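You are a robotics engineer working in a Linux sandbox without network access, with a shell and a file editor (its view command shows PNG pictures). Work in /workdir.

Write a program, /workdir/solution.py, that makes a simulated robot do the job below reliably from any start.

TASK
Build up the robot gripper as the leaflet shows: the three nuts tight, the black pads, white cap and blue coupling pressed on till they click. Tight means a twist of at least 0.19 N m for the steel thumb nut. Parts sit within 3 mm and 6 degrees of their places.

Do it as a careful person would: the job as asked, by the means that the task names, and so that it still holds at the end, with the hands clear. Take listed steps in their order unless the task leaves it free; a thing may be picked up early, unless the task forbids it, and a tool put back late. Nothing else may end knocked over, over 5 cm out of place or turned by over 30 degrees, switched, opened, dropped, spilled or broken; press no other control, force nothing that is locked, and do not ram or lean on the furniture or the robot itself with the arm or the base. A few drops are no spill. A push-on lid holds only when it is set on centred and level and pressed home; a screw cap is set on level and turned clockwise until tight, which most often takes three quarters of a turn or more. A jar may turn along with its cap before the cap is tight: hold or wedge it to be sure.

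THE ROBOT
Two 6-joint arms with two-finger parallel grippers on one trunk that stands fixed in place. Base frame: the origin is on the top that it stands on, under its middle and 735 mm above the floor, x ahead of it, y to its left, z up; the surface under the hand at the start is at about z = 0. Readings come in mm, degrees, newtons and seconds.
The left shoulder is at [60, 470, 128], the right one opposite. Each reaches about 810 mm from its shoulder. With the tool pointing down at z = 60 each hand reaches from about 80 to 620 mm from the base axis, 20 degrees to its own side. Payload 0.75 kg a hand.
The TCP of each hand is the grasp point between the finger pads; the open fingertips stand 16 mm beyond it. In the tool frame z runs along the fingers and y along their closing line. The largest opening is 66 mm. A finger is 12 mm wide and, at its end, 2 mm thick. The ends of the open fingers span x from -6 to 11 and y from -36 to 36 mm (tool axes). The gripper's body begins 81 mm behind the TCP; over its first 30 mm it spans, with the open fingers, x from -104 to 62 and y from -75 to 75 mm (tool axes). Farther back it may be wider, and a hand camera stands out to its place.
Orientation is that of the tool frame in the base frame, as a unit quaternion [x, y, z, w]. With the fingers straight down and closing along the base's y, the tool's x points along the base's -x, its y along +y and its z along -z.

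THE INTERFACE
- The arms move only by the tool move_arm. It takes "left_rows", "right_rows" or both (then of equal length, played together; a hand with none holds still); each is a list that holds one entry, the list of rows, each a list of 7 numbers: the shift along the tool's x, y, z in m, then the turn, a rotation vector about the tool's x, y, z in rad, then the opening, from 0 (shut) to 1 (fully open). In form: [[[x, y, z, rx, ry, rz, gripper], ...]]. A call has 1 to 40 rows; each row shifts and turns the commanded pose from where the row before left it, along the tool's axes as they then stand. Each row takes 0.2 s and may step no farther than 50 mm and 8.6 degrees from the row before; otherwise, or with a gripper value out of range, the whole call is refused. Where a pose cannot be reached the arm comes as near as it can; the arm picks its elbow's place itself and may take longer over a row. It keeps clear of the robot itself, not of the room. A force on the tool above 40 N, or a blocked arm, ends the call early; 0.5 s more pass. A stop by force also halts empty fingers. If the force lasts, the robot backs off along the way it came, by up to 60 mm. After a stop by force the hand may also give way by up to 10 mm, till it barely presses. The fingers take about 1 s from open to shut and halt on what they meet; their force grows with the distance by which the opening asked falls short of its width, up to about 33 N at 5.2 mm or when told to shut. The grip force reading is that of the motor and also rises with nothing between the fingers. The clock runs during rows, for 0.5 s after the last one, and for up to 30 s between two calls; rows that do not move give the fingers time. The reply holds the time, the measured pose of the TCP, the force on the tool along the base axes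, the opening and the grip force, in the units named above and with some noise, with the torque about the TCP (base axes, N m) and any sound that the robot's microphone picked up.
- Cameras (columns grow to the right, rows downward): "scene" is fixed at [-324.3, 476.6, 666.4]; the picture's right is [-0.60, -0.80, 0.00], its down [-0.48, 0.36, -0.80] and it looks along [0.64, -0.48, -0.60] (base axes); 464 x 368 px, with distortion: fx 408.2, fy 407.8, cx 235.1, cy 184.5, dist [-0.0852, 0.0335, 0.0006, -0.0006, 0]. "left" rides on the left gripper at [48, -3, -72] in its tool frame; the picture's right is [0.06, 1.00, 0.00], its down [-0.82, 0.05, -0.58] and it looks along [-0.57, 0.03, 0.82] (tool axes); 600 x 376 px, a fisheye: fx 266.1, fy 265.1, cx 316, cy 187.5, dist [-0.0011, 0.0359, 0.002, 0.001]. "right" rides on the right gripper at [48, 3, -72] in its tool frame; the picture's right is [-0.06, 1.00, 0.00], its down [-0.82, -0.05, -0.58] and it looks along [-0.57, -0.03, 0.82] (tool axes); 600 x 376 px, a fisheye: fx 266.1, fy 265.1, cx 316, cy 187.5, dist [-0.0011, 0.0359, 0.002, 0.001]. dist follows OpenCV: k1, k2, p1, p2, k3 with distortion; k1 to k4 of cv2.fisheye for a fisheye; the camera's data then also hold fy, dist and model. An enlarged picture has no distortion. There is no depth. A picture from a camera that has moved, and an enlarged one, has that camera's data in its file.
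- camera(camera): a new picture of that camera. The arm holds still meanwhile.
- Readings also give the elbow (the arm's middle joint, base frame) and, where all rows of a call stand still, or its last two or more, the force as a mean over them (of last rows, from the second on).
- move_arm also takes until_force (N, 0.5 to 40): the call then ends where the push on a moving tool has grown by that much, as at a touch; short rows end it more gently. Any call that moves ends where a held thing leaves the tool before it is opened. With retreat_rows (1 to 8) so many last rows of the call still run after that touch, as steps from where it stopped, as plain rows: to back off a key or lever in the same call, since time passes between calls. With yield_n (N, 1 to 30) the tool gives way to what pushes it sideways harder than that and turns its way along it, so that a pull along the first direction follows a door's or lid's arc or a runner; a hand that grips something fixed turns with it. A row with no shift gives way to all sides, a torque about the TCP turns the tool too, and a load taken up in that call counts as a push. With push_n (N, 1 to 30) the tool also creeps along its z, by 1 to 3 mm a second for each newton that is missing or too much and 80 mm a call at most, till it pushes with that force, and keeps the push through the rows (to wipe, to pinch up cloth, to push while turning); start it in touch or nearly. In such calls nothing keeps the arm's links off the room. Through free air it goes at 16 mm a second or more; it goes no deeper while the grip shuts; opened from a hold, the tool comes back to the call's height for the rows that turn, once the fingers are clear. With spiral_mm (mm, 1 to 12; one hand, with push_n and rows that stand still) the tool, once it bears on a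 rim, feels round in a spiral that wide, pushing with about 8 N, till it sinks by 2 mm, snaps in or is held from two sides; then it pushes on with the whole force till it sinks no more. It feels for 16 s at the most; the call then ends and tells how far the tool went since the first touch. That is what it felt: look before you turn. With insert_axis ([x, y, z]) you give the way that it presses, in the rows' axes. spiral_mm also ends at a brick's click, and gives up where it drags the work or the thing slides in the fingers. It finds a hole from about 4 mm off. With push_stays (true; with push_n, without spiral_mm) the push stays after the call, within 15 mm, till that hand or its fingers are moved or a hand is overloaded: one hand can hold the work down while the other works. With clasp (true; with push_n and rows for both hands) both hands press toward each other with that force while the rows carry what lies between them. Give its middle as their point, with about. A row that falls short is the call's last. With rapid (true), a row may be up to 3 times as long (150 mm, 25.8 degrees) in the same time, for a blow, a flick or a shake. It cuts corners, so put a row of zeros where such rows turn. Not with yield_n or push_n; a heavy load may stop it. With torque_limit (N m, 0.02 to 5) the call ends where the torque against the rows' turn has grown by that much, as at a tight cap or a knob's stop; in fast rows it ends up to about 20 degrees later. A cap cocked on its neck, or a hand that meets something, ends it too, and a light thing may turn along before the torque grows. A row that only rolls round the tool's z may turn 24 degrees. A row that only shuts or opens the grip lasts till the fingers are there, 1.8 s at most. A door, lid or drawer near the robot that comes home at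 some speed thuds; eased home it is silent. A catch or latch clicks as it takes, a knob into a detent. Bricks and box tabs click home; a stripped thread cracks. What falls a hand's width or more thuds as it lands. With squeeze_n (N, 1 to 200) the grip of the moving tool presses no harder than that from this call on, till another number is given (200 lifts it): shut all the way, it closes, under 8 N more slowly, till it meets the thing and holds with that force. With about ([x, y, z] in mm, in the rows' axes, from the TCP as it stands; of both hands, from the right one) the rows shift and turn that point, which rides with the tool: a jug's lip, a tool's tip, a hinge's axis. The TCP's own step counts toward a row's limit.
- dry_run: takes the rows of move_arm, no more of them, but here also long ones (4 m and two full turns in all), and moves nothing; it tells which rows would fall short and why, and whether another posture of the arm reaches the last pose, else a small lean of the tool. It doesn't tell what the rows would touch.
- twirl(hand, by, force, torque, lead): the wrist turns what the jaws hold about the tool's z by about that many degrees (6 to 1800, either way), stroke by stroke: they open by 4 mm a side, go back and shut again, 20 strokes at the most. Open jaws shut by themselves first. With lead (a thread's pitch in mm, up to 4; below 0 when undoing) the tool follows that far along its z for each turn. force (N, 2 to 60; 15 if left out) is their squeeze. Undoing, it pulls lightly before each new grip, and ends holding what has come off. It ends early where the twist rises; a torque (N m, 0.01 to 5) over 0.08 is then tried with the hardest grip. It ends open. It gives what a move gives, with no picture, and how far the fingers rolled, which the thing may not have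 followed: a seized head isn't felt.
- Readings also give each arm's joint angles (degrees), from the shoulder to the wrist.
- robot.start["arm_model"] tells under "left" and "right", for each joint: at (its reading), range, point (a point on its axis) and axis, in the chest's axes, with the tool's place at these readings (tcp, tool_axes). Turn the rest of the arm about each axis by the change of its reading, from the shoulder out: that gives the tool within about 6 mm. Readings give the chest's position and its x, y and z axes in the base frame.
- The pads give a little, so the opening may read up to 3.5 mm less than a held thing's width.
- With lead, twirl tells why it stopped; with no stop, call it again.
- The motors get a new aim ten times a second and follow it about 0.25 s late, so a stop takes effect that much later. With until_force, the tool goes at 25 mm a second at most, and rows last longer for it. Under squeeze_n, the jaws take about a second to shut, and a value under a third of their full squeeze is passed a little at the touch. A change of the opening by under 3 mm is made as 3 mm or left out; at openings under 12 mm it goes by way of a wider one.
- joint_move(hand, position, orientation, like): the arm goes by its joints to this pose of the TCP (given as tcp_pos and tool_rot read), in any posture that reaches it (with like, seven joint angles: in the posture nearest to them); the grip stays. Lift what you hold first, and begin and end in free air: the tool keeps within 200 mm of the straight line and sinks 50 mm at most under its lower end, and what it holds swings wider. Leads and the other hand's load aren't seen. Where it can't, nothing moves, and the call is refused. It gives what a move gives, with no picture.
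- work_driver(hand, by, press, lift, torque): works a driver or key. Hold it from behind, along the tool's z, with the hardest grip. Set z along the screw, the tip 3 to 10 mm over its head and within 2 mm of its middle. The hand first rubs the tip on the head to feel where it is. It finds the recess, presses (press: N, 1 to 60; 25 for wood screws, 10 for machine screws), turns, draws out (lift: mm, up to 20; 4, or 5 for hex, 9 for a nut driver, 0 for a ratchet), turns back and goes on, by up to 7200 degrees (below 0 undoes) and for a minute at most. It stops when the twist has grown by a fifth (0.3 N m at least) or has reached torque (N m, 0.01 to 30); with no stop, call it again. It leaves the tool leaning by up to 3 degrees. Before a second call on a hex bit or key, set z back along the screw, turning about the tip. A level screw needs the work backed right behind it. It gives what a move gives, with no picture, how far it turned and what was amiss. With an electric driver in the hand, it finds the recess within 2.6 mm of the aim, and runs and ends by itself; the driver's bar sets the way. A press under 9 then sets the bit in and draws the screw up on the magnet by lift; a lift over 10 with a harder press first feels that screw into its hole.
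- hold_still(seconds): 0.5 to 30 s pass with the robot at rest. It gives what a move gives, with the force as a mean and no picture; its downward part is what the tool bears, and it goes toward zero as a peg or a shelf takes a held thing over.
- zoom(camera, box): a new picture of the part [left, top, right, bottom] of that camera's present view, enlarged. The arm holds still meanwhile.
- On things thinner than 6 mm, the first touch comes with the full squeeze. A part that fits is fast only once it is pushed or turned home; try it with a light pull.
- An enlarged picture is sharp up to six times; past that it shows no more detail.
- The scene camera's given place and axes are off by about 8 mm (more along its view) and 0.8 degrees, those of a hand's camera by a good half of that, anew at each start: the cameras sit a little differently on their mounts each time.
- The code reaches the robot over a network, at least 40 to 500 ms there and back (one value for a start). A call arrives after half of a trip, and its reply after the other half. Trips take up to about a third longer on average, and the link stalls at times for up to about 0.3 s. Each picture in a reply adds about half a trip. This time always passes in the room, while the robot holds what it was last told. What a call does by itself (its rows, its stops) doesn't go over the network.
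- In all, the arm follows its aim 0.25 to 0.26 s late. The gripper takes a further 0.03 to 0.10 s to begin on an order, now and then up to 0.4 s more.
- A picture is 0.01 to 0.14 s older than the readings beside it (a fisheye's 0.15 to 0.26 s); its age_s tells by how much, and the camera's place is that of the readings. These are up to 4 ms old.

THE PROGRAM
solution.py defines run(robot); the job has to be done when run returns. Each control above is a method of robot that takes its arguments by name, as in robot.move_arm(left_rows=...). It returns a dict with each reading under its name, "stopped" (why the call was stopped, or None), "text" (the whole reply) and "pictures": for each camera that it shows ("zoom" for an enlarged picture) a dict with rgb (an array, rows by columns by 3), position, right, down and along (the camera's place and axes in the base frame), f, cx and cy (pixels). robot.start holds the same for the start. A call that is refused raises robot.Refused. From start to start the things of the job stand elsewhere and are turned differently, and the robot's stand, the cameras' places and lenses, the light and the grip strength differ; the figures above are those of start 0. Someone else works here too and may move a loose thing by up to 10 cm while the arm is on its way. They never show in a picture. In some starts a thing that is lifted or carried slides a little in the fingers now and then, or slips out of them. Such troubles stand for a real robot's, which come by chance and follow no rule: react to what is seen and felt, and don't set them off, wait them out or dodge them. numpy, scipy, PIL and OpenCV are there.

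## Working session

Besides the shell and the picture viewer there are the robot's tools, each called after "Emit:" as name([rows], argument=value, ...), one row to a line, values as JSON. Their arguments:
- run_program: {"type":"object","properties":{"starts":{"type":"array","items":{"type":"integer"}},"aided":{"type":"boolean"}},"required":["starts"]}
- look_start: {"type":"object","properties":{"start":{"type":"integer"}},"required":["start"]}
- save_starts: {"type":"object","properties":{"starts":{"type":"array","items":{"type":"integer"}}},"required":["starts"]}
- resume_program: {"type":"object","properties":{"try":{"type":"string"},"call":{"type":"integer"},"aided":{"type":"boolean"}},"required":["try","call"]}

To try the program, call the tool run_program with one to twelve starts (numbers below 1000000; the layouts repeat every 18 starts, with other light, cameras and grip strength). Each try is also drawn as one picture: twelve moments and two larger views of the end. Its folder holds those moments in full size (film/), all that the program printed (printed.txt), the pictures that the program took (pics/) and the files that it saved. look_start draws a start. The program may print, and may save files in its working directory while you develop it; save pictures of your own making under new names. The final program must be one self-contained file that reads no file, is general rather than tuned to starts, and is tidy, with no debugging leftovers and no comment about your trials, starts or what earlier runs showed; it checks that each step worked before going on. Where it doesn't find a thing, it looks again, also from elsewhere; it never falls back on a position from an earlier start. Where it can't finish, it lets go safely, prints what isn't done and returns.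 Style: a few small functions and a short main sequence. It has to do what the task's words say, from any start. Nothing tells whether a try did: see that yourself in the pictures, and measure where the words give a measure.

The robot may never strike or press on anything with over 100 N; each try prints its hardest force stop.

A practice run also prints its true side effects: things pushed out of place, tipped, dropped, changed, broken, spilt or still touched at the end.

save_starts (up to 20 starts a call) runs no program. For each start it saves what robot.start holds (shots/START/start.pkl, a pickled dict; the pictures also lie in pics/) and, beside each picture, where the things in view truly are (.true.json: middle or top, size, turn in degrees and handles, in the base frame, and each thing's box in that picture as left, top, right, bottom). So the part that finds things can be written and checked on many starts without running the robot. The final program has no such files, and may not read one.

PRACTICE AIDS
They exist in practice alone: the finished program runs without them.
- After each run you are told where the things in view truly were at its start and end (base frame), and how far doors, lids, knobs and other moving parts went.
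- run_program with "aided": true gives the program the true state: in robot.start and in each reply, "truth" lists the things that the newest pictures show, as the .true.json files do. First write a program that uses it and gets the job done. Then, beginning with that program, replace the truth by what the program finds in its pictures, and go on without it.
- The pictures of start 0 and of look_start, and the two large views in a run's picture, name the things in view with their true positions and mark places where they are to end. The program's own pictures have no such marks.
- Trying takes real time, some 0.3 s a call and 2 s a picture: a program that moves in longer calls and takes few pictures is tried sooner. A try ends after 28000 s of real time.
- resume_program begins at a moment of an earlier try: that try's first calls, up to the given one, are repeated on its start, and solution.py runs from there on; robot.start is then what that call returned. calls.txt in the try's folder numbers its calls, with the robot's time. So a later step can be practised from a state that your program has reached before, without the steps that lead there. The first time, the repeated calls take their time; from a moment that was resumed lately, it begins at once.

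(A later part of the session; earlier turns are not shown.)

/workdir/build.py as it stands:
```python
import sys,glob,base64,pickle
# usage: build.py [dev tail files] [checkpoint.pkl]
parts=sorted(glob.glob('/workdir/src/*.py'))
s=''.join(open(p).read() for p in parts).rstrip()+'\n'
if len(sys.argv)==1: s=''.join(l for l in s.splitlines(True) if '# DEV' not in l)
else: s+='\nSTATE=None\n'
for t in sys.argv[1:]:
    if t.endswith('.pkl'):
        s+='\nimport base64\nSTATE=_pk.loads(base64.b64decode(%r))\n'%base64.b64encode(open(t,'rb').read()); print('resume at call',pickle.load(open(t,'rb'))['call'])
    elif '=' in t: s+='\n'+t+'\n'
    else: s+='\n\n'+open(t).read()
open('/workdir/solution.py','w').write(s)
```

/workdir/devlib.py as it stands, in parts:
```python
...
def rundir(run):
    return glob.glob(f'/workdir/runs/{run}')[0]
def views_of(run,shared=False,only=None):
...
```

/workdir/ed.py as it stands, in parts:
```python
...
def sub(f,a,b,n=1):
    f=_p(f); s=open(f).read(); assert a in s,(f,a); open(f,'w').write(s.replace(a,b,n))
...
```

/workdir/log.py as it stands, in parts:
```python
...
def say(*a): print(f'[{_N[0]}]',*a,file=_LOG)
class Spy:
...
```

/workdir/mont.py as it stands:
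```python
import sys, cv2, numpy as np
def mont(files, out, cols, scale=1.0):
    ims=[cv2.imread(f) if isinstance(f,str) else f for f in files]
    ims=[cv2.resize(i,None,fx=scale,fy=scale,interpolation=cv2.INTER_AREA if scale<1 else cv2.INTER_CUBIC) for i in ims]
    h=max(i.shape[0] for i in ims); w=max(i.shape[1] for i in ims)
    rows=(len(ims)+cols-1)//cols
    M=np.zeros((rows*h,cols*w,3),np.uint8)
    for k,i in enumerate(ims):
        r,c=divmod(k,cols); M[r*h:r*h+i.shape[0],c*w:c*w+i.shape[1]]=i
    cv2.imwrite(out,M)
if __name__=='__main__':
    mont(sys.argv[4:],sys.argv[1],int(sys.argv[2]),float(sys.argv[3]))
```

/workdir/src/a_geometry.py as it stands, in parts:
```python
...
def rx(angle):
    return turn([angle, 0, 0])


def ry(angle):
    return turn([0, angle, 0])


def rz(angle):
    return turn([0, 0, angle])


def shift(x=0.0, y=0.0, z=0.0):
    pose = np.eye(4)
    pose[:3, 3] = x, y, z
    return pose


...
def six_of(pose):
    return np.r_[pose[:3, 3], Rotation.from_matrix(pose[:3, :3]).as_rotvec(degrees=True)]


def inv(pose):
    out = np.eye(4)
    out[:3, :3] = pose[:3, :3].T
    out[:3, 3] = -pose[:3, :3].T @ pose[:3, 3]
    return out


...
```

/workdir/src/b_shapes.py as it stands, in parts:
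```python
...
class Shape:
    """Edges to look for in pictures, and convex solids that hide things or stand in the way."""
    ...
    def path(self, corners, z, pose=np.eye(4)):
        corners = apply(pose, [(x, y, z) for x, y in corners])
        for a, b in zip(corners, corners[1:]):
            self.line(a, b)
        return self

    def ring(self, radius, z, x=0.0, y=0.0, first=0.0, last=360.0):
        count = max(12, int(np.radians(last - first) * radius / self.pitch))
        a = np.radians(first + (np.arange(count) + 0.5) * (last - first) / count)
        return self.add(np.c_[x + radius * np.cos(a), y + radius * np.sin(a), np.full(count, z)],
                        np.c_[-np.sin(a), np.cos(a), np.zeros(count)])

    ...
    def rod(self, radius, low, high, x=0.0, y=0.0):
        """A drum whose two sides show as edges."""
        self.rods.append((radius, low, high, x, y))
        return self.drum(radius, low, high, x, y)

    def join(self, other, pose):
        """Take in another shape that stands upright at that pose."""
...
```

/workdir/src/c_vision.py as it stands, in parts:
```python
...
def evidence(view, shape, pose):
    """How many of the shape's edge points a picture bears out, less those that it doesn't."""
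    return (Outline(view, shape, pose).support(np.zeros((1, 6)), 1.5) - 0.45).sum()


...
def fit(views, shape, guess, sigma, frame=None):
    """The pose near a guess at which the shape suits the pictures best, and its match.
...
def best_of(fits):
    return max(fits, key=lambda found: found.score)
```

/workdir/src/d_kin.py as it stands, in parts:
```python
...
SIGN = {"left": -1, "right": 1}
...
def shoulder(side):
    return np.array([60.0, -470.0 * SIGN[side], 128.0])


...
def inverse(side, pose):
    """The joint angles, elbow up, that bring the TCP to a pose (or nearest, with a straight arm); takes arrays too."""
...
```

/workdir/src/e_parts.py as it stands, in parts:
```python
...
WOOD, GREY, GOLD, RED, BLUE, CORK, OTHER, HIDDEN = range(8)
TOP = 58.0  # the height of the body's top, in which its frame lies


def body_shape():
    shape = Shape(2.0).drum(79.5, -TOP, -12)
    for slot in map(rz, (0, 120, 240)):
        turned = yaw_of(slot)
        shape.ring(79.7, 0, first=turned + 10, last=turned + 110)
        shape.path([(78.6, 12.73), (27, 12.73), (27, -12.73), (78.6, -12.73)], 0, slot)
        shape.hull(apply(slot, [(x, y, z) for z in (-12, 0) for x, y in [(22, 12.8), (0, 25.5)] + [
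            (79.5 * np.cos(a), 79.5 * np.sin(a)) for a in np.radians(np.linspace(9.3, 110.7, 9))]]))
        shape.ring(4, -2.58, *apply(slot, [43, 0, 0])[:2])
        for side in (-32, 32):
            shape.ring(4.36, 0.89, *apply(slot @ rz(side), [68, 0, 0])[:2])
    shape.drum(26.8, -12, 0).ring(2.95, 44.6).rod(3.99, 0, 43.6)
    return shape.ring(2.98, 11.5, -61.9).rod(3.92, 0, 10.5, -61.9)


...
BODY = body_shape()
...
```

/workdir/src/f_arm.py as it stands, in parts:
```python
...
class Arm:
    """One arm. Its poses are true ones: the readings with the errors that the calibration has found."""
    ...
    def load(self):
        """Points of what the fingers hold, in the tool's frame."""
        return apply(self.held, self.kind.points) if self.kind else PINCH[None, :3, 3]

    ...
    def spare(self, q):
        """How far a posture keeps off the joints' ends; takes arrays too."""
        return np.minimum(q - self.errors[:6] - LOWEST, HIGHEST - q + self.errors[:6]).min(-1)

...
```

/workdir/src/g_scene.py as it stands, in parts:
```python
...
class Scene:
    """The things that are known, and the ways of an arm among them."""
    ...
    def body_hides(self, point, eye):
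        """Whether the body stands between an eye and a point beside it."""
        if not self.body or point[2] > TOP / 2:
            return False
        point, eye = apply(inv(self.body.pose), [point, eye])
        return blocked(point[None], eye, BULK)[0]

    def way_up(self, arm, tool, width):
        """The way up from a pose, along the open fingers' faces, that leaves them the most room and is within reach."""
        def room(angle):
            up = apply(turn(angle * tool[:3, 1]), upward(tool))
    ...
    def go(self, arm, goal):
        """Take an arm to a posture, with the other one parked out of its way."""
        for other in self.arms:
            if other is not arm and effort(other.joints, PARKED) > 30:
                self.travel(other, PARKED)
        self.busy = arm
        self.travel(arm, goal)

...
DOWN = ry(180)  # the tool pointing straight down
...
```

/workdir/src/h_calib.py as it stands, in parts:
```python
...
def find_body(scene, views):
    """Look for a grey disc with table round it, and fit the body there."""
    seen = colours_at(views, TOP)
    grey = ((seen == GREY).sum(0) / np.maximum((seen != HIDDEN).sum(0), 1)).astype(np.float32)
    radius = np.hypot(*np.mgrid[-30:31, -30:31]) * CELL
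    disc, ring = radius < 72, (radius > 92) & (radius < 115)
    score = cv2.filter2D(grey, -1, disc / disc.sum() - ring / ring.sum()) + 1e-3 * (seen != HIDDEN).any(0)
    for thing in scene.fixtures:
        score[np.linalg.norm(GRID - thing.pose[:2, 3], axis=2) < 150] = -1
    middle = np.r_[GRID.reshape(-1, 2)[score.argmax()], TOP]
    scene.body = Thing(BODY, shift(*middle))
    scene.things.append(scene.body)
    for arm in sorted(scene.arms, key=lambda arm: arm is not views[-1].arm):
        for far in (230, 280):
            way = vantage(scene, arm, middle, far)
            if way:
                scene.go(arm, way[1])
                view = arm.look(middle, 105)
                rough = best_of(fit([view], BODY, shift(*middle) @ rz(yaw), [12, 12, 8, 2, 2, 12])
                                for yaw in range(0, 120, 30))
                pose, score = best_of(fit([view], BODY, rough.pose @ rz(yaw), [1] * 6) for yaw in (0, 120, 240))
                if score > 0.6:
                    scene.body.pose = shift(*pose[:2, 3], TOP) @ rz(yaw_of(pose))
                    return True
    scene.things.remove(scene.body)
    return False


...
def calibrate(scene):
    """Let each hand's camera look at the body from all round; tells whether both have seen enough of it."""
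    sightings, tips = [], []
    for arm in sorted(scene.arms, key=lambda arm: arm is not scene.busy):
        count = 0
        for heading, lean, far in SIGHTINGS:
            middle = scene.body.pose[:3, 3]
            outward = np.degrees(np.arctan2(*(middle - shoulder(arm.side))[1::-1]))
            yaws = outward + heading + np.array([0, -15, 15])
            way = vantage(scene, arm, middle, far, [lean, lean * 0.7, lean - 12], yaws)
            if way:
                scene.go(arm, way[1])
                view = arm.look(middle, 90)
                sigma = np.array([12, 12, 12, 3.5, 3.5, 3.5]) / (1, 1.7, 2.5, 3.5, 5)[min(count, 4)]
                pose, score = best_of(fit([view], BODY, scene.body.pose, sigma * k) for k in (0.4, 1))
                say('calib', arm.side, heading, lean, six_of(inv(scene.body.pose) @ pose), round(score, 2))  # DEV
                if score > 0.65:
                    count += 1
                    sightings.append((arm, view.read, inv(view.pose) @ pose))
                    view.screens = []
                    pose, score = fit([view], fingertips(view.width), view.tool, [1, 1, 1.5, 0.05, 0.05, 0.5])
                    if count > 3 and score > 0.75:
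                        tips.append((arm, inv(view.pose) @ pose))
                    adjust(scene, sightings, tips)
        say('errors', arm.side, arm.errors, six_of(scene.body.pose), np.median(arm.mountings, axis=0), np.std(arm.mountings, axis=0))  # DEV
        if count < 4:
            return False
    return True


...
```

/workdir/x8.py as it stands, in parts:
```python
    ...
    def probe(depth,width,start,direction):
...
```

```bash
cd /workdir && cat devlib.py ed.py sum.sh lx.sh; ls runs | tail -30; df -h . | tail -1
```

```text
import pickle, sys, time, json, glob, os, re
for _f in sorted(glob.glob('/workdir/src/*.py')): exec(compile(open(_f).read(),_f,'exec'))
np.set_printoptions(precision=2, suppress=True, linewidth=200)
from mont import mont
_old=open('/workdir/devlib_old.py').read()
exec(_old[_old.index('def campose'):_old.index('def fingers')]); exec(_old[_old.index('def calib_shape'):_old.index('def cal_of')])
say=print
class FakeArm:
    mount=Arm.mount
    def __init__(s,side,errors=None,width=66): s.side=side; s.errors=np.zeros(12) if errors is None else errors; s.width=width
def rundir(run):
    return glob.glob(f'/workdir/runs/{run}')[0]
def views_of(run,shared=False,only=None):
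    d=rundir(run); S=pickle.load(open(d+'/shots.pkl','rb')); files={int(os.path.basename(f).split('_')[0]):f for f in glob.glob(d+'/pics/*zoom.png')}
    order=sorted(files); arms={s:FakeArm(s) for s in SIGN}; out=[]
    if len(order)>len(S): order=order[len(order)-len(S):]
    for s,k in zip(S,order):
        if only is not None and s['n'] not in only: continue
        s['rgb']=cv2.imread(files[k])[:,:,::-1].copy()
        a=arms[s['side']] if shared else FakeArm(s['side'],s['errors']); a.wood=s.get('wood'); a.width=s['width']
        a.mountings=[np.zeros(6)]*3; a.read=np.array([0,0,90,0,90,0.])
        v=View(s,a); v.n=s['n']; out.append(v)
        if 'read' in s: v.read=s['read']; v.place()
    return (out,arms) if shared else out
def truth(start):
    d={}
    for c in('scene','left','right'):
        t=json.load(open(f'/workdir/shots/{start%18}/pics/000_{c}.true.json')); t=t['things'] if 'things' in t else t
        for x in t: d[(x['name'],tuple(x['centre']))]=x
    return list(d.values())
import re
def _p(f):
    f=f if f.endswith('.py') else f+'.py'
    return '/workdir/'+(f if '/' in f or f in('log.py',) else 'src/'+f)
def sub(f,a,b,n=1):
    f=_p(f); s=open(f).read(); assert a in s,(f,a); open(f,'w').write(s.replace(a,b,n))
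def fun(f,name,new):
    """replace a top-level def or a method"""
    f=_p(f); s=open(f).read(); m=re.search(r'^def '+name+r'\(.*?(?=^\S|\Z)',s,re.S|re.M)
    if m: s=s[:m.start()]+(new.strip('\n')+'\n\n\n' if new else '')+s[m.end():]
    else:
        m=re.search(r'^    def '+name+r'\(.*?\n(?=\n+ {0,4}\S|\n*\Z)',s,re.S|re.M); assert m,name
        s=s[:m.start()]+(new.strip('\n')+'\n' if new else '')+s[m.end()+(not new):]
    open(f,'w').write(s)
#!/bin/bash
for r in "$@"; do f=$r/log.txt
echo "$(basename $r) snaps $(grep -c 'heard.*snap' $f) pops $(grep -c 'heard.*pop' $f) thud $(grep -c 'thud' $f) crack $(grep -c crack $f) blocked $(grep -c BLOCKED $f) detours $(grep -c '== .* None' $f) twists $(grep twist $f | sed 's/.*twist [0-9]* \[[^]]*\] //' | awk '$1>0.12{printf "%s ",$1}')"
grep -E "MISHAP|STOP" $f | cut -c1-110 | sed 's/^/      /'; done
#!/bin/bash
# lx.sh RUN from to pattern width
awk -v a=$2 -v b=$3 -F'[][]' '$2>=a && $2<=b' runs/$1/log.txt | grep -E "${4:-==|MISHAP|stray|BLOCK}" | sed 's/np.float64//g; s/array//g; s/  */ /g; s/; the commanded pose.*//' | cut -c1-${5:-130}
039_start73
039_start74
039_start75
039_start76
039_start77
040_start78
040_start79
040_start80
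040_start81
040_start82
040_start83
040_start84
040_start85
040_start86
040_start87
040_start88
040_start89
041_start87
042_start81
042_start85
042_start87
042_start90
042_start91
042_start92
042_start93
042_start94
042_start95
042_start96
042_start97
042_start98
/dev/vda        252G   14G   68G  17% /
```

```bash
cd /workdir && cat > t72.py <<'E'
from devlib import *
NIPPLE = Shape(0.7).ring(2.98, 11.5, -61.9).rod(3.92, 0, 10.5, -61.9)
for run in sys.argv[1:]:
    run=os.path.basename(run); L=open(rundir(run)+'/log.txt').read()
    ns={int(n) for n in re.findall(r'^\[(\d+)\] calib',L,re.M)}
    body=pickle.load(open(rundir(run)+'/ck_0.pkl','rb'))['body']
    votes=[]
    for v in views_of(run,only=ns):
        pose,score=best_of(fit([v],BODY,body,np.array([12,12,12,3.5,3.5,3.5])*k) for k in (0.25,1))
        if score>0.65: votes.append([evidence(v,NIPPLE,pose@rz(a)) for a in (0,120,240)])
    votes=np.array(votes); print(run,len(votes),votes.sum(0).round(),np.bincount(votes.argmax(1),minlength=3))
E
python3 t72.py runs/042_start9[0-8] 2>&1 | tail -12
```

```text
042_start90 15 [ 321. -339. -342.] [15  0  0]
042_start91 15 [ 303. -353. -364.] [15  0  0]
042_start92 15 [ 335. -347. -361.] [15  0  0]
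042_start93 14 [ 307. -319. -327.] [14  0  0]
042_start94 16 [-345.  293. -360.] [ 0 16  0]
042_start95 15 [ 259. -351. -352.] [15  0  0]
042_start96 15 [ 330. -354. -349.] [15  0  0]
042_start97 16 [ 333. -372. -383.] [16  0  0]
042_start98 15 [ 319. -331. -347.] [15  0  0]
```

```bash
cd /workdir && python3 - <<'E'
from ed import *
sub('e_parts','''TOP = 58.0  # the height of the body's top, in which its frame lies
''','''TOP = 58.0  # the height of the body's top, in which its frame lies
NIPPLE = Shape(0.7).ring(2.98, 11.5, -61.9).rod(3.92, 0, 10.5, -61.9)  # it alone tells the body's three sides apart
''')
sub('e_parts','''    return shape.ring(2.98, 11.5, -61.9).rod(3.92, 0, 10.5, -61.9)
''','''    return shape.join(NIPPLE, np.eye(4))
''')
sub('h_calib','''                pose, score = best_of(fit([view], BODY, rough.pose @ rz(yaw), [1] * 6) for yaw in (0, 120, 240))
''','''                pose, score = fit([view], BODY, rough.pose, [1] * 6)
''')
sub('h_calib','''    sightings, tips = [], []
    for arm in sorted''','''    sightings, tips, votes = [], [], np.zeros(3)
    for arm in sorted''')
sub('h_calib','''                    view.screens = []
                    pose, score = fit([view], fingertips''','''                    votes += [evidence(view, NIPPLE, pose @ rz(yaw)) for yaw in (0, 120, 240)]
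                    view.screens = []
                    pose, score = fit([view], fingertips''')
sub('h_calib','''            return False
    return True


def survey''','''            return False
    say('votes', votes)  # DEV
    scene.body.pose = scene.body.pose @ rz(120 * votes.argmax())
    return True


def survey''')
E
./lx.sh 042_start81 150 420 "==|MISHAP|seen|TEXT|reach|closer" 200 | head -50; cat x9.py | head -40
```

```text
[150] == brass dowel brass dowel 3 right 22 [ 385.78 -298.48 10.82]
[153] seen 0.78 [ 385.32 -299.29 10.48] right cost 22 g14 w10 take 0 tilt 0 open 12 put 9 tilt 0 open 12
[155] reach [ 2.07 -0.49 0.79] 0.15
[156] closer 0.79 [ 0. -0.23 -0.13 -0.17 -0.04 0. ] z 0.1 up [ 0. -0. 1.]
[157] reach [ 0.7 -0.29 -0.06] 0.15
[163] reach [1.25 1.15 1.12] 0.32
[166] reach [1.08 1.27 1.12] 0.33
[167] reach [0.97 0.94 0.26] 0.34
[168] reach [-0.98 -0.73 0.04] 0.16
[169] reach [ 0.02 -0.6 0.23] 0.44
[177] == brass dowel brass dowel 2 right 25 [ 284.88 -423.95 10.46]
[179] seen 0.78 [ 285.73 -424.48 10.25] right cost 25 g14 w10 take 2 tilt 0 open 12 put 9 tilt 0 open 12
[181] reach [-1.13 -0.6 -0.81] 0.24
[182] closer 0.79 [-0.43 -0.3 -0.31 -0.16 -0.04 0. ] z 0.0 up [-0. 0. 1.]
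[183] reach [-0.56 0.05 -0.57] 0.37
[189] reach [ 3.11 -0.77 0.56] 0.18
[192] reach [-0.86 -0.19 -0.84] 0.42
[193] reach [-0.24 -0.49 -0.94] 0.11
[196] reach [ 0.39 0.13 -1.85] 0.24
[197] reach [ 0.01 -0.77 -1.86] 0.21
[198] reach [-0.6 0.01 0.42] 0.21
[199] reach [-0.3 -1.57 -1.08] 0.13
[200] reach [0.1 1.18 1.35] 0.31
[201] reach [ 0.31 -0.38 -0.46] 0.23
[208] == brass dowel brass dowel 1 right 40 [402.13 -17.87 10.47]
[210] seen 0.79 [402.08 -18.13 10.03] right cost 40 g14 w10 take 17 tilt 0 open 12 put 10 tilt 0 open 12
[212] reach [ 0.29 -0.76 -0.17] 0.3
[213] closer 0.82 [ 0.57 0.03 -0.72 0.02 0.04 0. ] z 0.3 up [-0. 0. 1.]
[214] reach [-0.92 0.21 -0.73] 0.2
[215] reach [-0.13 1.23 -0.04] 0.28
[216] reach [ 0.26 -0.28 0.92] 0.36
[222] reach [0.4 0.76 4.25] 0.36
[225] reach [-0.72 1.06 0.96] 0.23
[226] reach [ 0.76 0.14 -1.14] 0.12
[227] reach [-0.78 -0.19 0.55] 0.23
[228] reach [ 0.21 -0.51 -0.22] 0.25
[236] == red finger red finger 2 left 2 [434.88 84.45 6.53]
[239] seen 0.99 [434.09 84.42 7.47] left cost 2 g0 w22 take 1 tilt 0 open 12 put 1 tilt 0 open 12
[241] reach [ 1.17 0.04 -1.99] 0.18
[242] closer 0.86 [ 0.13 0.24 0.82 0.02 -0.02 -0.02] z -0.9 up [ 0. -0. 1.]
[243] reach [ 1.47 -1.54 1.69] 0.62
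[244] reach [ 0.53 0.34 -0.77] 0.45
[250] reach [0.64 0.41 2.32] 0.2
[253] reach [-0.29 0.19 0.51] 0.38
[256] reach [ 0.46 -0.09 1.78] 0.41
[257] reach [-0.1 0.38 0.44] 0.19
[268] == red finger red finger 1 right 4 [ 205.81 -120.33 7.28]
[271] seen 1.01 [ 206.04 -121.41 7.73] right cost 4 g0 w22 take 2 tilt 0 open 12 put 1 tilt 0 open 12
[273] reach [0.26 0.95 0.79] 0.37
[274] closer 0.87 [ 0.66 -0.18 0.04 -0.02 -0.08 0.15] z 0.1 up [0. 0. 1.]
# drop parts over the body on purpose, to try the recovery
_insert=insert; _dropped=set(); _rng=None
def insert(scene,arm,seat,turned):
    global _rng
    if _rng is None: _rng=np.random.default_rng(int(abs(scene.arms[0].errors[0])*1e6)); _FROM[0]=_rng.choice([0,0,3,6,6,9,9,12,13,14,15,16]); say('FROM',_FROM)
    if seat.name not in _dropped:
        _dropped.add(seat.name)
        if len(scene.built)>=_FROM[0] and _rng.random()<DROP:
            a=_rng.uniform(0,6.3); r=_rng.choice([0,10,25,40]); h=_rng.uniform(4,20) if r==0 else _rng.uniform(10,36)
            T=shift(r*np.cos(a),r*np.sin(a))@tool_for(scene,arm,seat,turned,seat.entry+h)
            while min(scene.gaps(apply(T,arm.load)).min(),scene.room_for(T,arm.width+16))<6: T=shift(z=5)@T
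            scene.go(arm,inverse(arm.side,T)); w=arm.width
            arm.grip(w+10); arm.follow([arm.aimed]*3); arm.width=0; arm.opening=w+10
            say('DROPPED',seat.name,r,round(h),(arm.pose@arm.held)[:3,3])
            raise Mishap('dropped on purpose')
    return _insert(scene,arm,seat,turned)
_seek=seek; _seeks=[0,0]
def seek(scene,kind,offset):
    if _seeks[1]!=len(scene.built): _seeks[:]=0,len(scene.built)
    _seeks[0]+=1; say('SEEK',kind.name)
    if _seeks[0]>1: raise SystemExit('lost')
    _seek(scene,kind,offset)
_look_on=look_on
def look_on(scene,host,kind):
    checkpoint(scene,f'on{_N[0]}'); say('LOOK_ON',kind.name,host is scene.body); _look_on(scene,host,kind)
    say('TRUTH',_TRUTH[0] and [(t['centre'],t['yaw'],t['tilt']) for t in _TRUTH[0] if 'centre' in t and t['centre'][2]>30 and t['name'][-3:] in kind.name])
DROP=0.7; _FROM=[0]
```

```bash
cd /workdir && ./lx.sh 042_start81 380 470 "==|MISHAP|seen|TEXT|reach|closer" 330 | head -30; grep -m3 "robot's body" runs/042_start81/log.txt | cut -c1-500; grep -n "dry_run" -r runs/*/calls.txt | head -3 | cut -c1-200; ls *.py | tr '\n' ' '
```

```text
[388] reach [ 1.32 -0.83 1.48] 0.3
[389] reach [-1.06 1.22 0.7 ] 0.37
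[390] reach [-0.27 -0.21 -0.11] 0.19
[399] reach [ 0.1 -0.91 0.09] 0.14
[400] reach [0.59 0.48 0.17] 0.15
[409] reach [-0.2 0.32 0.21] 0.09
[418] reach [ 0.03 -0.34 -0.24] 0.29
[464] reach [-0.97 0.33 0.98] 0.29
[465] reach [ 0.92 1.52 -0.61] 0.07
[466] reach [-1.86 -1.06 0.69] 0.14
[467] reach [ 1.41 -0.11 -0.77] 0.46
[634] TEXT right hand out of reach, approached as far as the arm can: row 8 (row 8: the arm would meet the robot's body; short by 5.0 mm and 6.0 degrees)
[636] TEXT right hand out of reach, approached as far as the arm can: row 3 (row 3: the arm would meet the robot's body; short by 8.0 mm and 1.0 degrees)
[637] TEXT right hand out of reach, approached as far as the arm can: row 1 (row 1: the arm would meet the robot's body; short by 5.0 mm and 1.0 degrees)
runs/003_start0/calls.txt:56:56 49.2 s dry_run
runs/034_start39/calls.txt:952:952 2215.4 s dry_run
runs/034_start39/calls.txt:953:953 2215.7 s dry_run
ba0.py build.py dev0.py devlib.py devlib_old.py e1.py e2.py e3.py ed.py kin.py log.py mont.py p1.py p2.py p3.py sh.py solution.py t1.py t10.py t11.py t12.py t13.py t14.py t15.py t16.py t17.py t18.py t19.py t2.py t20.py t21.py t22.py t23.py t24.py t25.py t26.py t27.py t28.py t29.py t3.py t30.py t31.py t32.py t33.py t34.py t35.py t36.py t37.py t38.py t39.py t4.py t40.py t41.py t42.py t43.py t44.py t45.py t46.py t47.py t48.py t49.py t5.py t50.py t51.py t52.py t53.py t54.py t55.py t56.py t57.py t58.py t6.py t60.py t61.py t62.py t63.py t64.py t65.py t66.py t7.py t70.py t71.py t72.py t73.py t74.py t8.py t9.py x1.py x10.py x11.py x12.py x2.py x3.py x4.py x5.py x6.py x7.py x8.py x9.py 
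```

```bash
cd /workdir && ./lx.sh 042_start81 600 700 "==|MISHAP|seen|TEXT|reach|closer" 260 | head -30; cat x10.py x11.py x12.py t73.py t74.py | head -120; grep -h "dry" runs/034_start39/log.txt runs/034_start39/printed.txt | head -5 | cut -c1-400
```

```text
[602] reach [-0.06 -0.07 0.25] 0.16
[631] == thumb nut None right 180 [ 172.5 -411.99 8.02]
[633] seen 0.85 [ 173.06 -412.84 7.82] right cost 109 g0 w26 take 84 tilt 31 open 12 put 25 tilt 31 open 12
[634] TEXT right hand out of reach, approached as far as the arm can: row 8 (row 8: the arm would meet the robot's body; short by 5.0 mm and 6.0 degrees)
[636] TEXT right hand out of reach, approached as far as the arm can: row 3 (row 3: the arm would meet the robot's body; short by 8.0 mm and 1.0 degrees)
[636] reach [ 3.9 -1.6 23.58] 1.16
[637] TEXT right hand out of reach, approached as far as the arm can: row 1 (row 1: the arm would meet the robot's body; short by 5.0 mm and 1.0 degrees)
[637] reach [ 3.7 -1.59 23.38] 1.17
[638] MISHAP something holds the hand back
[643] == thumb nut None right 193 [ 173.06 -412.84 7.82]
[645] seen 0.9 [ 172.97 -412.74 7.9 ] right cost 122 g0 w26 take 98 tilt 31 open 12 put 25 tilt 31 open 12
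[646] TEXT right hand out of reach, approached as far as the arm can: row 7 (row 7: the arm would meet the robot's body; short by 3.0 mm and 5.0 degrees)
[648] TEXT right hand out of reach, approached as far as the arm can: row 1 (row 1: the arm would meet the robot's body; short by 3.0 mm and 5.0 degrees)
[648] reach [ 5.09 0.97 27.75] 10.29
[649] TEXT right hand out of reach, approached as far as the arm can: row 1 (row 1: the arm would meet the robot's body; short by 6.0 mm and 2.0 degrees)
[649] reach [ 4.99 0.97 27.75] 10.28
[650] MISHAP something holds the hand back
[655] == thumb nut None right 208 [ 172.97 -412.74 7.9 ]
[657] seen 0.9 [ 172.86 -412.43 7.63] right cost 135 g0 w26 take 110 tilt 31 open 8 put 25 tilt 31 open 12
[658] TEXT right hand out of reach, approached as far as the arm can: row 6 (row 6: the arm would meet the robot's body; short by 4.0 mm and 6.0 degrees)
[660] TEXT right hand out of reach, approached as far as the arm can: row 1 (row 1: the arm would meet the robot's body; short by 2.0 mm and 4.0 degrees)
[660] reach [ 5.69 1.91 30.15] 20.41
[661] TEXT right hand out of reach, approached as far as the arm can: row 1 (row 1: the arm would meet the robot's body; short by 7.0 mm and 3.0 degrees)
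[661] reach [ 5.48 1.7 30.17] 20.38
[662] MISHAP something holds the hand back
[667] == thumb nut None right 219 [ 172.86 -412.43 7.63]
[669] seen 0.92 [ 173.07 -412.42 7.55] right cost 147 g0 w26 take 123 tilt 31 open 12 put 25 tilt 31 open 12
[671] reach [ 0.66 -0.02 0.18] 0.2
[672] closer 0.75 [ 0.41 -0.08 0.47 -0.07 0.01 0.11] z -0.1 up [ 0. -0. 1.]
[673] TEXT right hand out of reach, approached as far as the arm can: row 2 (row 2: the arm would meet the robot's body; short by 4.0 mm and 0.0 degrees)
def resumed(scene):
    STATE['call']=520
    restore(scene,STATE); arm=scene.busy; arm.kind=None; arm.anchor(); arm.opening=FULL
    scene.things.append(Thing(NUT.shape,shift(358,-168),NUT,True))
    arm.grip(FULL)
    return True
def run(robot):
    robot=Spy(robot); scene=Scene([Arm(robot,s) for s in SIGN]); restore(scene,STATE)
    arm=scene.arms[1]; scene.go(arm,np.array([45,-10,135,0,85,60.]))
    out=[]; rng=np.random.default_rng(1); n=0
    while n<260:
        a=rng.uniform(20,80); r=rng.uniform(70,170); z=rng.uniform(8,60)
        p=shoulder('right')*[1,1,0]+[r*np.cos(np.radians(a)),r*np.sin(np.radians(a)),z]
        tool=shift(*p)@rz(rng.uniform(0,360))@ry(rng.uniform(-55,55))@DOWN
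        q=inverse('right',tool)
        if arm.spare(q)<0 or scene.room_for(tool,24,scene.things,20)<-8 or scene.room_for(tool,24,scene.things,20)>30: continue
        n+=1
        cmd=forward('right',q-arm.errors[:6]); row=six_of(inv(arm.command)@cmd)
        t=robot._r.dry_run(right_rows=[[[*(row[:3]/1000).tolist(),*np.radians(row[3:]).tolist(),24/66]]])['text']
        out.append((cmd,q,t))
    _pk.dump(out,open('probe.pkl','wb'))
def screw_down(scene, arm, seat):
    for k in range(12):
        arm.line(shift(z=-1) @ arm.aim)
        ms=[]
        for a in ([STROKE] if k<5 else np.linspace(-STROKE,STROKE,7)[1:]):
            arm.roll(SIGN[arm.side] * a, dwell=3); ms.append(arm.reply[arm.side+'_moment'][2])
            say('   part', k, a, arm.reply[arm.side+'_moment'], arm.reply[arm.side+'_force'], arm.width, arm.reply[arm.side+'_grasp_force'], (arm.pose-arm.aim)[:3,3], round(arm.aimed[5]-arm.joints[5],1))
        arm.line(shift(z=1) @ arm.aim)
        height = regrip_nut(scene, arm, seat, -STROKE, [8,8,8,8,8,8,8,8,12,16,20,8][k])
    regrip_nut(scene, arm, seat, 40-STROKE, 200)
    twist_tight(arm)
    say('mountings', np.median(arm.mountings,0), np.std(arm.mountings,0))
    raise SystemExit
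from t34 import *
def takeable(scene,thing,budget=330):
    best=None
    starts=thing.pose@thing.kind.alike
    b=sorted([(g.cost+strain(a,starts@g.tool,LIFT).min(),i,j) for i,a in enumerate(scene.arms) for j,g in enumerate(thing.kind.grasps)])
    for c,i,j in b:
        if c>=budget: break
        g=thing.kind.grasps[j]; s=best_stand(scene,scene.arms[i],g,starts,LIFT,budget-g.cost,())
        if s: budget=best=g.cost+s.cost
        if best is not None and best<120: break
    return best
if __name__=='__main__':
  rng=np.random.default_rng(1)
  for kind,n in list(zip(KINDS,(2,5,8,11,12,13,14,15,18)))[int(sys.argv[1])::2]:
    scene=load('040_start78',n); scene.things=[scene.body]; c=scene.body.pose[:2,3]
    for gap in (0,4,9):
        row=[]
        for th in range(0,360,30):
            yaw=rng.uniform(0,360); rest=rz(yaw)@kind.rests[0]; u=rz(th)[:2,0]
            pts=apply(rest,np.vstack([kind.points,kind.shape.points]))[:,:2]
            r=next(r for r in np.arange(80,140,0.5) if np.linalg.norm(pts+r*u,axis=1).min()>=80+gap)
            t=Thing(kind.shape,shift(*(c+r*u))@rest,kind,True); scene.things=[scene.body,t]
            x=takeable(scene,t); row.append('  - ' if x is None else '%3d '%x)
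        print('%-14s %d'%(kind.name,gap),''.join(row),flush=True)
from t34 import *
d={**pickle.load(open('plans_old_0.pkl','rb')),**pickle.load(open('plans_old_1.pkl','rb'))}
ks=[k for k,v in sorted(d.items()) if v['cost'] is not None and (min(v['q3'])<46 or v['cost']>200)]
for run,n in ks[int(sys.argv[1])::2]:
    scene=load(run,n); kind=next(k for k in KINDS if open_seats(scene,k)); o=d[run,n]
    job=choose(scene,open_seats(scene,kind))
    if not job: print(run,n,o,'NONE'); continue
    w=plan(scene,job.thing,job.seat,job.goals,[job.arm],budget=700); a=job.arm
    tools=[w.take.part@w.grasp.tool,w.put.part@w.grasp.tool]
    print(run[-2:],n,kind.name[-6:],o['at'],'|',o['cost'],o['side'][0],bool(o['seat']),o['q3'],o['tilt'],'->',round(job.cost),a.side[0],bool(job.seat),[round(inverse(a.side,t)[2]) for t in tools],[round(angle_between(t[:3,2],[0,0,-1])) for t in tools],flush=True)
```

```bash
cd /workdir && ls runs/*/probe.pkl; grep -l probe.pkl t*.py; python3 - <<'E'
import pickle,glob,collections,re
for f in glob.glob('runs/*/probe.pkl'):
    d=pickle.load(open(f,'rb')); print(f,len(d))
    c=collections.Counter(re.sub(r'[-\d.]+','#',t)[:260] for _,_,t in d)
    for k,v in c.most_common(8): print(v,repr(k))
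E
```

```text
runs/034_start39/probe.pkl
t55.py
runs/034_start39/probe.pkl 260
124 'every row is in reach'
94 "right hand would fall short: row # (row #: the arm would meet the robot's body; short by # mm and # degrees; no clear posture reaches the last pose from here)"
27 "right hand would fall short: row # (row #: the arm would meet the robot's body; short by # mm and # degrees; no clear posture reaches the last pose from here; it does with the tool turned by [#, #, #] degrees about the base axes)"
8 'right hand would fall short: row # (row #: joint # at its end (# is at the shoulder); short by # mm and # degrees; another posture of the arm reaches the last pose)'
6 "right hand would fall short: row # (row #: the arm would meet the robot's body; short by # mm and # degrees; another posture of the arm reaches the last pose)"
1 'right hand would fall short: row # (row #: joint # at its end (# is at the shoulder); short by # mm and # degrees; no clear posture reaches the last pose from here; it does with the tool turned by [#, #, #] degrees about the base axes)'
```

```bash
cd /workdir && cat t55.py; cat > t75.py <<'E'
from devlib import *
d=pickle.load(open('runs/034_start39/probe.pkl','rb'))
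rows=[]
for cmd,q,t in d:
    if 'at its end' in t: continue
    ok='every row' in t
    S=shoulder('right')
    rows.append((ok,cmd,q))
X=np.array([r[1] for r in rows]); ok=np.array([r[0] for r in rows])
S=shoulder('right')
def rad(p): return np.hypot(*(p[:,:2]-S[:2]).T)
for back in (-17,0,12,25,40,60,80):
    p=X[:,:3,3]-back*X[:,:3,2]; r=rad(p)
    best=max((((r>th)==ok).mean(),th) for th in range(80,200))
    print(back,best,'min ok',np.sort(r[ok])[:4],'max bad',np.sort(r[~ok])[-6:])
r=rad(X[:,:3,3]-12*X[:,:3,2])
o=np.argsort(r)
for i in o:
    if 122<r[i]<150: print(int(ok[i]),round(r[i]),'z',round(X[i,2,3]),'ang',round(np.degrees(np.arctan2(*(X[i,:2,3]-S[:2])[::-1]))),'zaxis',X[i,:3,2],'x',X[i,:3,0], 'q3',rows[i][2][2].round())
E
python3 t75.py | head -90
```

```text
from devlib import *
import collections
P=pickle.load(open('runs/034_start39/probe.pkl','rb'))
print(collections.Counter(re.sub(r'[-\d.]+','#',t)[:200] for _,_,t in P).most_common(5))
bad=np.array(["robot's body" in t for _,_,t in P]); print(bad.sum())
S=shoulder('right')[:2]
def feats(cmd):
    pts,needs=skin(24); p=apply(cmd,pts); r=np.hypot(*(p[:,:2]-S).T)
    ax=[np.hypot(*(apply(cmd,[0,0,z])[:2]-S)) for z in (16,0,-40,-80,-120,-200)]
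    return [(r-needs).min(),(r-needs)[pts[:,2]<-60].min(),*ax,inverse('right',cmd)[2]]
F=np.array([feats(c) for c,_,_ in P])
for k in range(F.shape[1]): print(k,np.percentile(F[bad,k],[0,50,90,100]).round(),np.percentile(F[~bad,k],[0,10,50]).round())
print('---')
# fit: spheres in the tool frame against a vertical capsule
from scipy.optimize import differential_evolution
C=np.array([c for c,_,_ in P]); ok=np.array([t.startswith('every') for _,_,t in P]); use=bad|ok
def marg(x,C):
    top=x[0]; out=[]
    for px,py,pz,r in x[1:].reshape(-1,4):
        for s in (-1,1):
            p=C[:,:3,:3]@[px,s*py,pz]+C[:,:3,3]
            out.append(np.hypot(np.hypot(*(p[:,:2]-S).T),np.maximum(p[:,2]-top,0))-r)
    return np.min(out,0)
def loss(x):
    m=marg(x,C[use]); return np.log1p(np.exp(np.where(bad[use],m,-m)/1.5)).sum()
for n in (1,2):
    r=differential_evolution(loss,[(0,250)]+[(-60,60),(0,50),(-200,20),(80,190)]*n,seed=0,maxiter=250,tol=1e-3)
    m=marg(r.x,C[use]); print(n,r.x.round(),round(r.fun,1),((m<0)!=bad[use]).sum(),m[bad[use]].max().round(1),m[~bad[use]].min().round(1))
-17 (np.float64(0.8764940239043825), 132) min ok [121.21 121.96 123.59 123.67] max bad [151.54 153.53 157.5  170.52 175.17 175.6 ]
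0 (np.float64(0.8804780876494024), 139) min ok [129.94 132.37 132.46 132.47] max bad [152.02 153.17 157.06 170.77 173.11 174.76]
12 (np.float64(0.8924302788844621), 144) min ok [134.51 136.41 137.66 138.06] max bad [151.7  154.51 157.33 171.31 172.26 174.8 ]
25 (np.float64(0.896414342629482), 148) min ok [139.55 140.8  143.24 143.3 ] max bad [156.14 156.49 158.17 171.93 172.24 175.44]
40 (np.float64(0.9123505976095617), 154) min ok [145.46 146.   149.22 149.84] max bad [164.38 166.33 166.41 172.3  173.75 176.95]
60 (np.float64(0.8884462151394422), 164) min ok [153.14 153.49 153.61 156.68] max bad [175.23 176.47 179.73 179.8  180.18 180.19]
80 (np.float64(0.8366533864541833), 168) min ok [157.81 160.15 160.47 161.64] max bad [186.58 187.59 188.68 193.13 194.14 195.22]
0 123 z 38 ang 38 zaxis [-0.44 -0.49 -0.76] x [-0.44 -0.62  0.65] q3 142.0
0 123 z 43 ang 33 zaxis [-0.6  -0.18 -0.78] x [-0.72 -0.31  0.62] q3 143.0
0 124 z 49 ang 54 zaxis [-0.4  -0.43 -0.81] x [-0.48 -0.65  0.59] q3 142.0
0 124 z 39 ang 31 zaxis [-0.32 -0.26 -0.91] x [-0.62 -0.67  0.41] q3 148.0
0 125 z 26 ang 38 zaxis [ 0.18 -0.62 -0.77] x [-0.29  0.71 -0.64] q3 150.0
0 125 z 57 ang 57 zaxis [ 0.04 -0.44 -0.89] x [ 0.22 -0.87  0.44] q3 147.0
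0 125 z 30 ang 83 zaxis [-0.58 -0.32 -0.75] x [-0.62 -0.42  0.66] q3 146.0
0 126 z 65 ang 42 zaxis [-0.76  0.29 -0.57] x [-0.56  0.14  0.82] q3 142.0
0 127 z 23 ang 66 zaxis [ 0.03 -0.46 -0.88] x [-0.18  0.87 -0.46] q3 148.0
0 127 z 59 ang 70 zaxis [-0.55 -0.08 -0.83] x [ 0.81  0.21 -0.56] q3 148.0
0 127 z 25 ang 59 zaxis [-0.04 -0.46 -0.89] x [ 0.04 -0.89  0.46] q3 148.0
0 128 z 50 ang 75 zaxis [ 0.07 -0.32 -0.94] x [ 0.35 -0.88  0.33] q3 149.0
0 128 z 61 ang 71 zaxis [ 0.07 -0.7  -0.71] x [ 0.16 -0.7   0.7 ] q3 139.0
0 128 z 45 ang 64 zaxis [-0.57 -0.03 -0.82] x [ 0.81  0.12 -0.57] q3 148.0
0 128 z 59 ang 41 zaxis [ 0.22 -0.71 -0.67] x [ 0.28 -0.62  0.74] q3 145.0
0 129 z 51 ang 54 zaxis [-0.2  -0.8  -0.57] x [-0.06 -0.57  0.82] q3 136.0
0 129 z 49 ang 48 zaxis [-0.69  0.19 -0.7 ] x [-0.69  0.12  0.71] q3 145.0
0 129 z 24 ang 56 zaxis [ 0.09 -0.53 -0.84] x [ 0.23 -0.81  0.54] q3 147.0
0 130 z 60 ang 66 zaxis [-0.55 -0.14 -0.83] x [-0.77 -0.29  0.56] q3 145.0
0 130 z 40 ang 58 zaxis [ 0.36 -0.67 -0.65] x [ 0.37 -0.54  0.76] q3 143.0
0 130 z 48 ang 77 zaxis [-0.55 -0.12 -0.82] x [-0.78 -0.26  0.57] q3 148.0
0 130 z 44 ang 61 zaxis [ 0.41 -0.69 -0.6 ] x [ 0.37 -0.48  0.8 ] q3 142.0
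0 130 z 29 ang 81 zaxis [-0.24 -0.4  -0.88] x [-0.36 -0.81  0.46] q3 147.0
0 130 z 26 ang 30 zaxis [-0.22 -0.58 -0.78] x [-0.19 -0.76  0.62] q3 144.0
0 130 z 16 ang 25 zaxis [-0.16 -0.61 -0.77] x [-0.12 -0.77  0.63] q3 146.0
0 131 z 56 ang 66 zaxis [ 0.41 -0.38 -0.83] x [-0.67  0.49 -0.56] q3 149.0
0 131 z 35 ang 59 zaxis [-0.31 -0.29 -0.9 ] x [-0.58 -0.69  0.42] q3 147.0
0 131 z 46 ang 26 zaxis [-0.76 -0.24 -0.6 ] x [-0.55 -0.26  0.8 ] q3 135.0
0 131 z 54 ang 51 zaxis [-0.01 -0.7  -0.72] x [ 0.08 -0.72  0.69] q3 140.0
0 131 z 36 ang 79 zaxis [-0.16 -0.59 -0.79] x [-0.12 -0.79  0.6 ] q3 141.0
0 132 z 32 ang 37 zaxis [-0.04 -0.49 -0.87] x [-0.05  0.87 -0.48] q3 148.0
0 132 z 41 ang 36 zaxis [-0.34 -0.42 -0.84] x [-0.45 -0.71  0.54] q3 143.0
0 132 z 39 ang 47 zaxis [-0.27 -0.53 -0.81] x [-0.27 -0.76  0.59] q3 142.0
0 133 z 44 ang 47 zaxis [-0.59 -0.09 -0.81] x [-0.78 -0.21  0.59] q3 143.0
0 133 z 27 ang 50 zaxis [ 0.28 -0.54 -0.8 ] x [-0.45  0.66 -0.6 ] q3 149.0
0 133 z 35 ang 40 zaxis [-0.48  0.15 -0.86] x [ 0.85 -0.17 -0.5 ] q3 149.0
0 134 z 34 ang 71 zaxis [ 0.29 -0.59 -0.76] x [ 0.42 -0.63  0.65] q3 143.0
0 134 z 62 ang 47 zaxis [-0.72 -0.07 -0.69] x [-0.67 -0.14  0.72] q3 139.0
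1 135 z 27 ang 72 zaxis [ 0.14 -0.44 -0.89] x [ 0.37 -0.81  0.46] q3 147.0
0 135 z 43 ang 31 zaxis [-0.01 -0.79 -0.61] x [ 0.06 -0.61  0.79] q3 141.0
0 135 z 52 ang 48 zaxis [-0.1  -0.77 -0.62] x [-0.   -0.63  0.78] q3 137.0
0 135 z 33 ang 69 zaxis [-0.59 -0.29 -0.76] x [-0.64 -0.41  0.65] q3 143.0
0 136 z 59 ang 26 zaxis [-0.33  0.16 -0.93] x [-0.88  0.3   0.36] q3 148.0
1 136 z 31 ang 66 zaxis [ 0.16 -0.43 -0.89] x [ 0.42 -0.78  0.45] q3 148.0
0 136 z 32 ang 64 zaxis [-0.68  0.12 -0.73] x [ 0.72 -0.06 -0.69] q3 148.0
0 137 z 50 ang 80 zaxis [ 0.29 -0.3  -0.91] x [-0.72  0.56 -0.41] q3 148.0
0 137 z 46 ang 65 zaxis [-0.36 -0.65 -0.67] x [-0.25 -0.62  0.74] q3 136.0
0 137 z 53 ang 60 zaxis [ 0.17 -0.55 -0.82] x [ 0.34 -0.74  0.57] q3 144.0
0 137 z 40 ang 53 zaxis [-0.77 -0.03 -0.63] x [-0.63 -0.1   0.77] q3 140.0
0 137 z 55 ang 39 zaxis [-0.62 -0.38 -0.69] x [-0.54 -0.43  0.72] q3 136.0
1 138 z 37 ang 70 zaxis [-0.29 -0.36 -0.89] x [-0.46 -0.76  0.45] q3 145.0
1 138 z 33 ang 59 zaxis [-0.25 -0.31 -0.92] x [-0.47 -0.78  0.4 ] q3 146.0
0 139 z 41 ang 31 zaxis [-0.48  0.35 -0.81] x [-0.69  0.41  0.59] q3 147.0
1 140 z 64 ang 77 zaxis [-0.57 -0.51 -0.64] x [-0.42 -0.49  0.76] q3 136.0
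1 140 z 57 ang 76 zaxis [-0.23 -0.49 -0.84] x [-0.26 -0.81  0.53] q3 140.0
1 140 z 52 ang 82 zaxis [ 0.35 -0.64 -0.69] x [ 0.4  -0.56  0.72] q3 138.0
0 141 z 52 ang 50 zaxis [-0.07 -0.5  -0.87] x [-0.01 -0.87  0.5 ] q3 143.0
0 141 z 43 ang 78 zaxis [-0.78 -0.05 -0.62] x [-0.61 -0.1   0.78] q3 145.0
1 142 z 24 ang 62 zaxis [ 0.33 -0.46 -0.82] x [ 0.55 -0.61  0.57] q3 148.0
1 142 z 37 ang 81 zaxis [ 0.14 -0.74 -0.65] x [ 0.2  -0.62  0.76] q3 135.0
0 142 z 41 ang 46 zaxis [-0.55  0.   -0.84] x [-0.83 -0.08  0.55] q3 144.0
0 142 z 52 ang 26 zaxis [ 0.03 -0.79 -0.61] x [ 0.1  -0.61  0.79] q3 142.0
0 143 z 35 ang 46 zaxis [-0.57 -0.52 -0.64] x [-0.42 -0.48  0.77] q3 134.0
0 143 z 52 ang 29 zaxis [-0.68 -0.11 -0.72] x [-0.69 -0.2   0.69] q3 136.0
0 143 z 49 ang 35 zaxis [ 0.2  -0.55 -0.81] x [-0.37  0.73 -0.58] q3 148.0
0 144 z 61 ang 23 zaxis [-0.28  0.65 -0.71] x [-0.34  0.63  0.7 ] q3 149.0
0 144 z 22 ang 31 zaxis [-0.52  0.48 -0.71] x [-0.56  0.43  0.71] q3 146.0
1 144 z 42 ang 76 zaxis [-0.61 -0.22 -0.76] x [-0.69 -0.33  0.64] q3 143.0
1 145 z 36 ang 26 zaxis [-0.42 -0.12 -0.9 ] x [-0.83 -0.36  0.43] q3 144.0
1 145 z 38 ang 65 zaxis [ 0.21 -0.53 -0.82] x [-0.4   0.72 -0.57] q3 143.0
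1 145 z 56 ang 58 zaxis [ 0.15 -0.38 -0.91] x [ 0.45 -0.79  0.41] q3 146.0
0 146 z 39 ang 30 zaxis [-0.14 -0.34 -0.93] x [-0.21 -0.91  0.36] q3 147.0
1 146 z 60 ang 59 zaxis [-0.49  0.18 -0.86] x [-0.83  0.22  0.52] q3 149.0
0 146 z 58 ang 31 zaxis [ 0.27 -0.52 -0.81] x [-0.45  0.68 -0.59] q3 150.0
1 146 z 44 ang 31 zaxis [-0.23 -0.42 -0.88] x [-0.31 -0.82  0.48] q3 143.0
1 146 z 38 ang 43 zaxis [ 0.14 -0.69 -0.71] x [ 0.22 -0.68  0.7 ] q3 142.0
1 147 z 64 ang 64 zaxis [-0.64 -0.06 -0.77] x [-0.75 -0.15  0.64] q3 142.0
0 147 z 32 ang 46 zaxis [ 0.02 -0.39 -0.92] x [ 0.17 -0.9   0.39] q3 148.0
1 147 z 57 ang 54 zaxis [-0.44 -0.22 -0.87] x [-0.73 -0.48  0.49] q3 141.0
1 147 z 49 ang 76 zaxis [ 0.   -0.37 -0.93] x [-0.16  0.92 -0.37] q3 144.0
0 147 z 28 ang 25 zaxis [-0.73 -0.04 -0.69] x [-0.68 -0.11  0.73] q3 136.0
1 147 z 40 ang 70 zaxis [ 0.4  -0.48 -0.78] x [-0.56  0.54 -0.62] q3 144.0
1 147 z 38 ang 48 zaxis [ 0.12 -0.63 -0.77] x [ 0.23 -0.74  0.64] q3 142.0Exception ignored on flushing sys.stdout:
BrokenPipeError: [Errno 32] Broken pipe
```

```bash
cd /workdir && cat > x13.py <<'E'
def run(robot):
    robot=Spy(robot); scene=Scene([Arm(robot,s) for s in SIGN])
    arm=scene.arms[1]; scene.busy=arm; scene.go(arm,np.array([45,-10,125,0,75,0.]))
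    out=[]; rng=np.random.default_rng(1); n=0
    while n<900:
        a=rng.uniform(0,100); r=rng.uniform(105,175); z=rng.uniform(6,60)
        u=rz(a)[:3,0]; p=shoulder('right')*[1,1,0]+r*u+[0,0,z]
        tool=shift(*p)@rz(rng.uniform(0,360))@ry(rng.uniform(-62,62))@rx(rng.normal(0,8))@DOWN
        q=inverse('right',tool); w=rng.choice([20,38,60])
        if arm.spare(q)<0 or arm.spare(inverse('right',shift(*90*u)@tool))<0: continue
        n+=1
        rows=[six_of(inv(a_)@b_) for a_,b_ in ((arm.command,shift(*90*u)@tool),(shift(*90*u)@tool,tool))]
        t=robot._r.dry_run(right_rows=[[[*(row[:3]/1000).tolist(),*np.radians(row[3:]).tolist(),w/66] for row in rows]])['text']
        out.append((tool,q,w,u,t))
    _pk.dump(out,open('probe.pkl','wb'))
E
python3 build.py log.py x13.py
```

```text
(no output)
```

Emit:
run_program(starts=[9])

```text
start 9: the program ran to its end; ended at 159 s after 904 calls; force stops 0; side effects: none; picture: runs/043_start9/film.png
truly, at the start (base frame, mm): base jaw middle [423.0, 244.0, 24.0], turned 108.0 degrees; brass dowel middle [397.0, -15.0, 11.0], turned -93.0 degrees; gripper finger middle [145.0, -54.0, 8.0], turned 85.0 degrees; base jaw middle [368.0, 144.0, 24.0], turned 127.0 degrees; brass dowel middle [284.0, -422.0, 11.0], turned -172.0 degrees; gripper finger middle [201.0, -120.0, 8.0], turned 172.0 degrees; base jaw middle [316.0, 291.0, 24.0], turned -89.0 degrees; brass dowel middle [382.0, -296.0, 11.0], turned -128.0 degrees; gripper finger middle [428.0, 88.0, 8.0], turned 84.0 degrees; ejector spring middle [342.0, -278.0, 13.0], turned 128.0 degrees; ejector star middle [249.0, 130.0, 4.0], turned 95.0 degrees; steel thumb nut middle [158.0, -263.0, 8.0], turned 4.0 degrees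; grip pad middle [330.0, -393.0, 8.0], turned 61.0 degrees; steel thumb nut middle [171.0, -411.0, 8.0], turned -80.0 degrees; grip pad middle [347.0, 75.0, 8.0], turned -11.0 degrees; steel thumb nut middle [446.0, -290.0, 8.0], turned -161.0 degrees
truly, at the end (base frame, mm): base jaw middle [423.0, 244.0, 24.0], turned 108.0 degrees; brass dowel middle [397.0, -15.0, 11.0], turned -93.0 degrees; gripper finger middle [145.0, -54.0, 8.0], turned 85.0 degrees; base jaw middle [368.0, 144.0, 24.0], turned 127.0 degrees; brass dowel middle [284.0, -422.0, 11.0], turned -172.0 degrees; gripper finger middle [201.0, -120.0, 8.0], turned 172.0 degrees; base jaw middle [316.0, 291.0, 24.0], turned -89.0 degrees; brass dowel middle [382.0, -296.0, 11.0], turned -128.0 degrees; gripper finger middle [428.0, 88.0, 8.0], turned 84.0 degrees; ejector spring middle [342.0, -278.0, 13.0], turned 128.0 degrees; ejector star middle [249.0, 130.0, 4.0], turned 95.0 degrees; steel thumb nut middle [158.0, -263.0, 8.0], turned 4.0 degrees; grip pad middle [330.0, -393.0, 8.0], turned 61.0 degrees; steel thumb nut middle [171.0, -411.0, 8.0], turned -80.0 degrees; grip pad middle [347.0, 75.0, 8.0], turned -11.0 degrees; steel thumb nut middle [446.0, -290.0, 8.0], turned -161.0 degrees
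```

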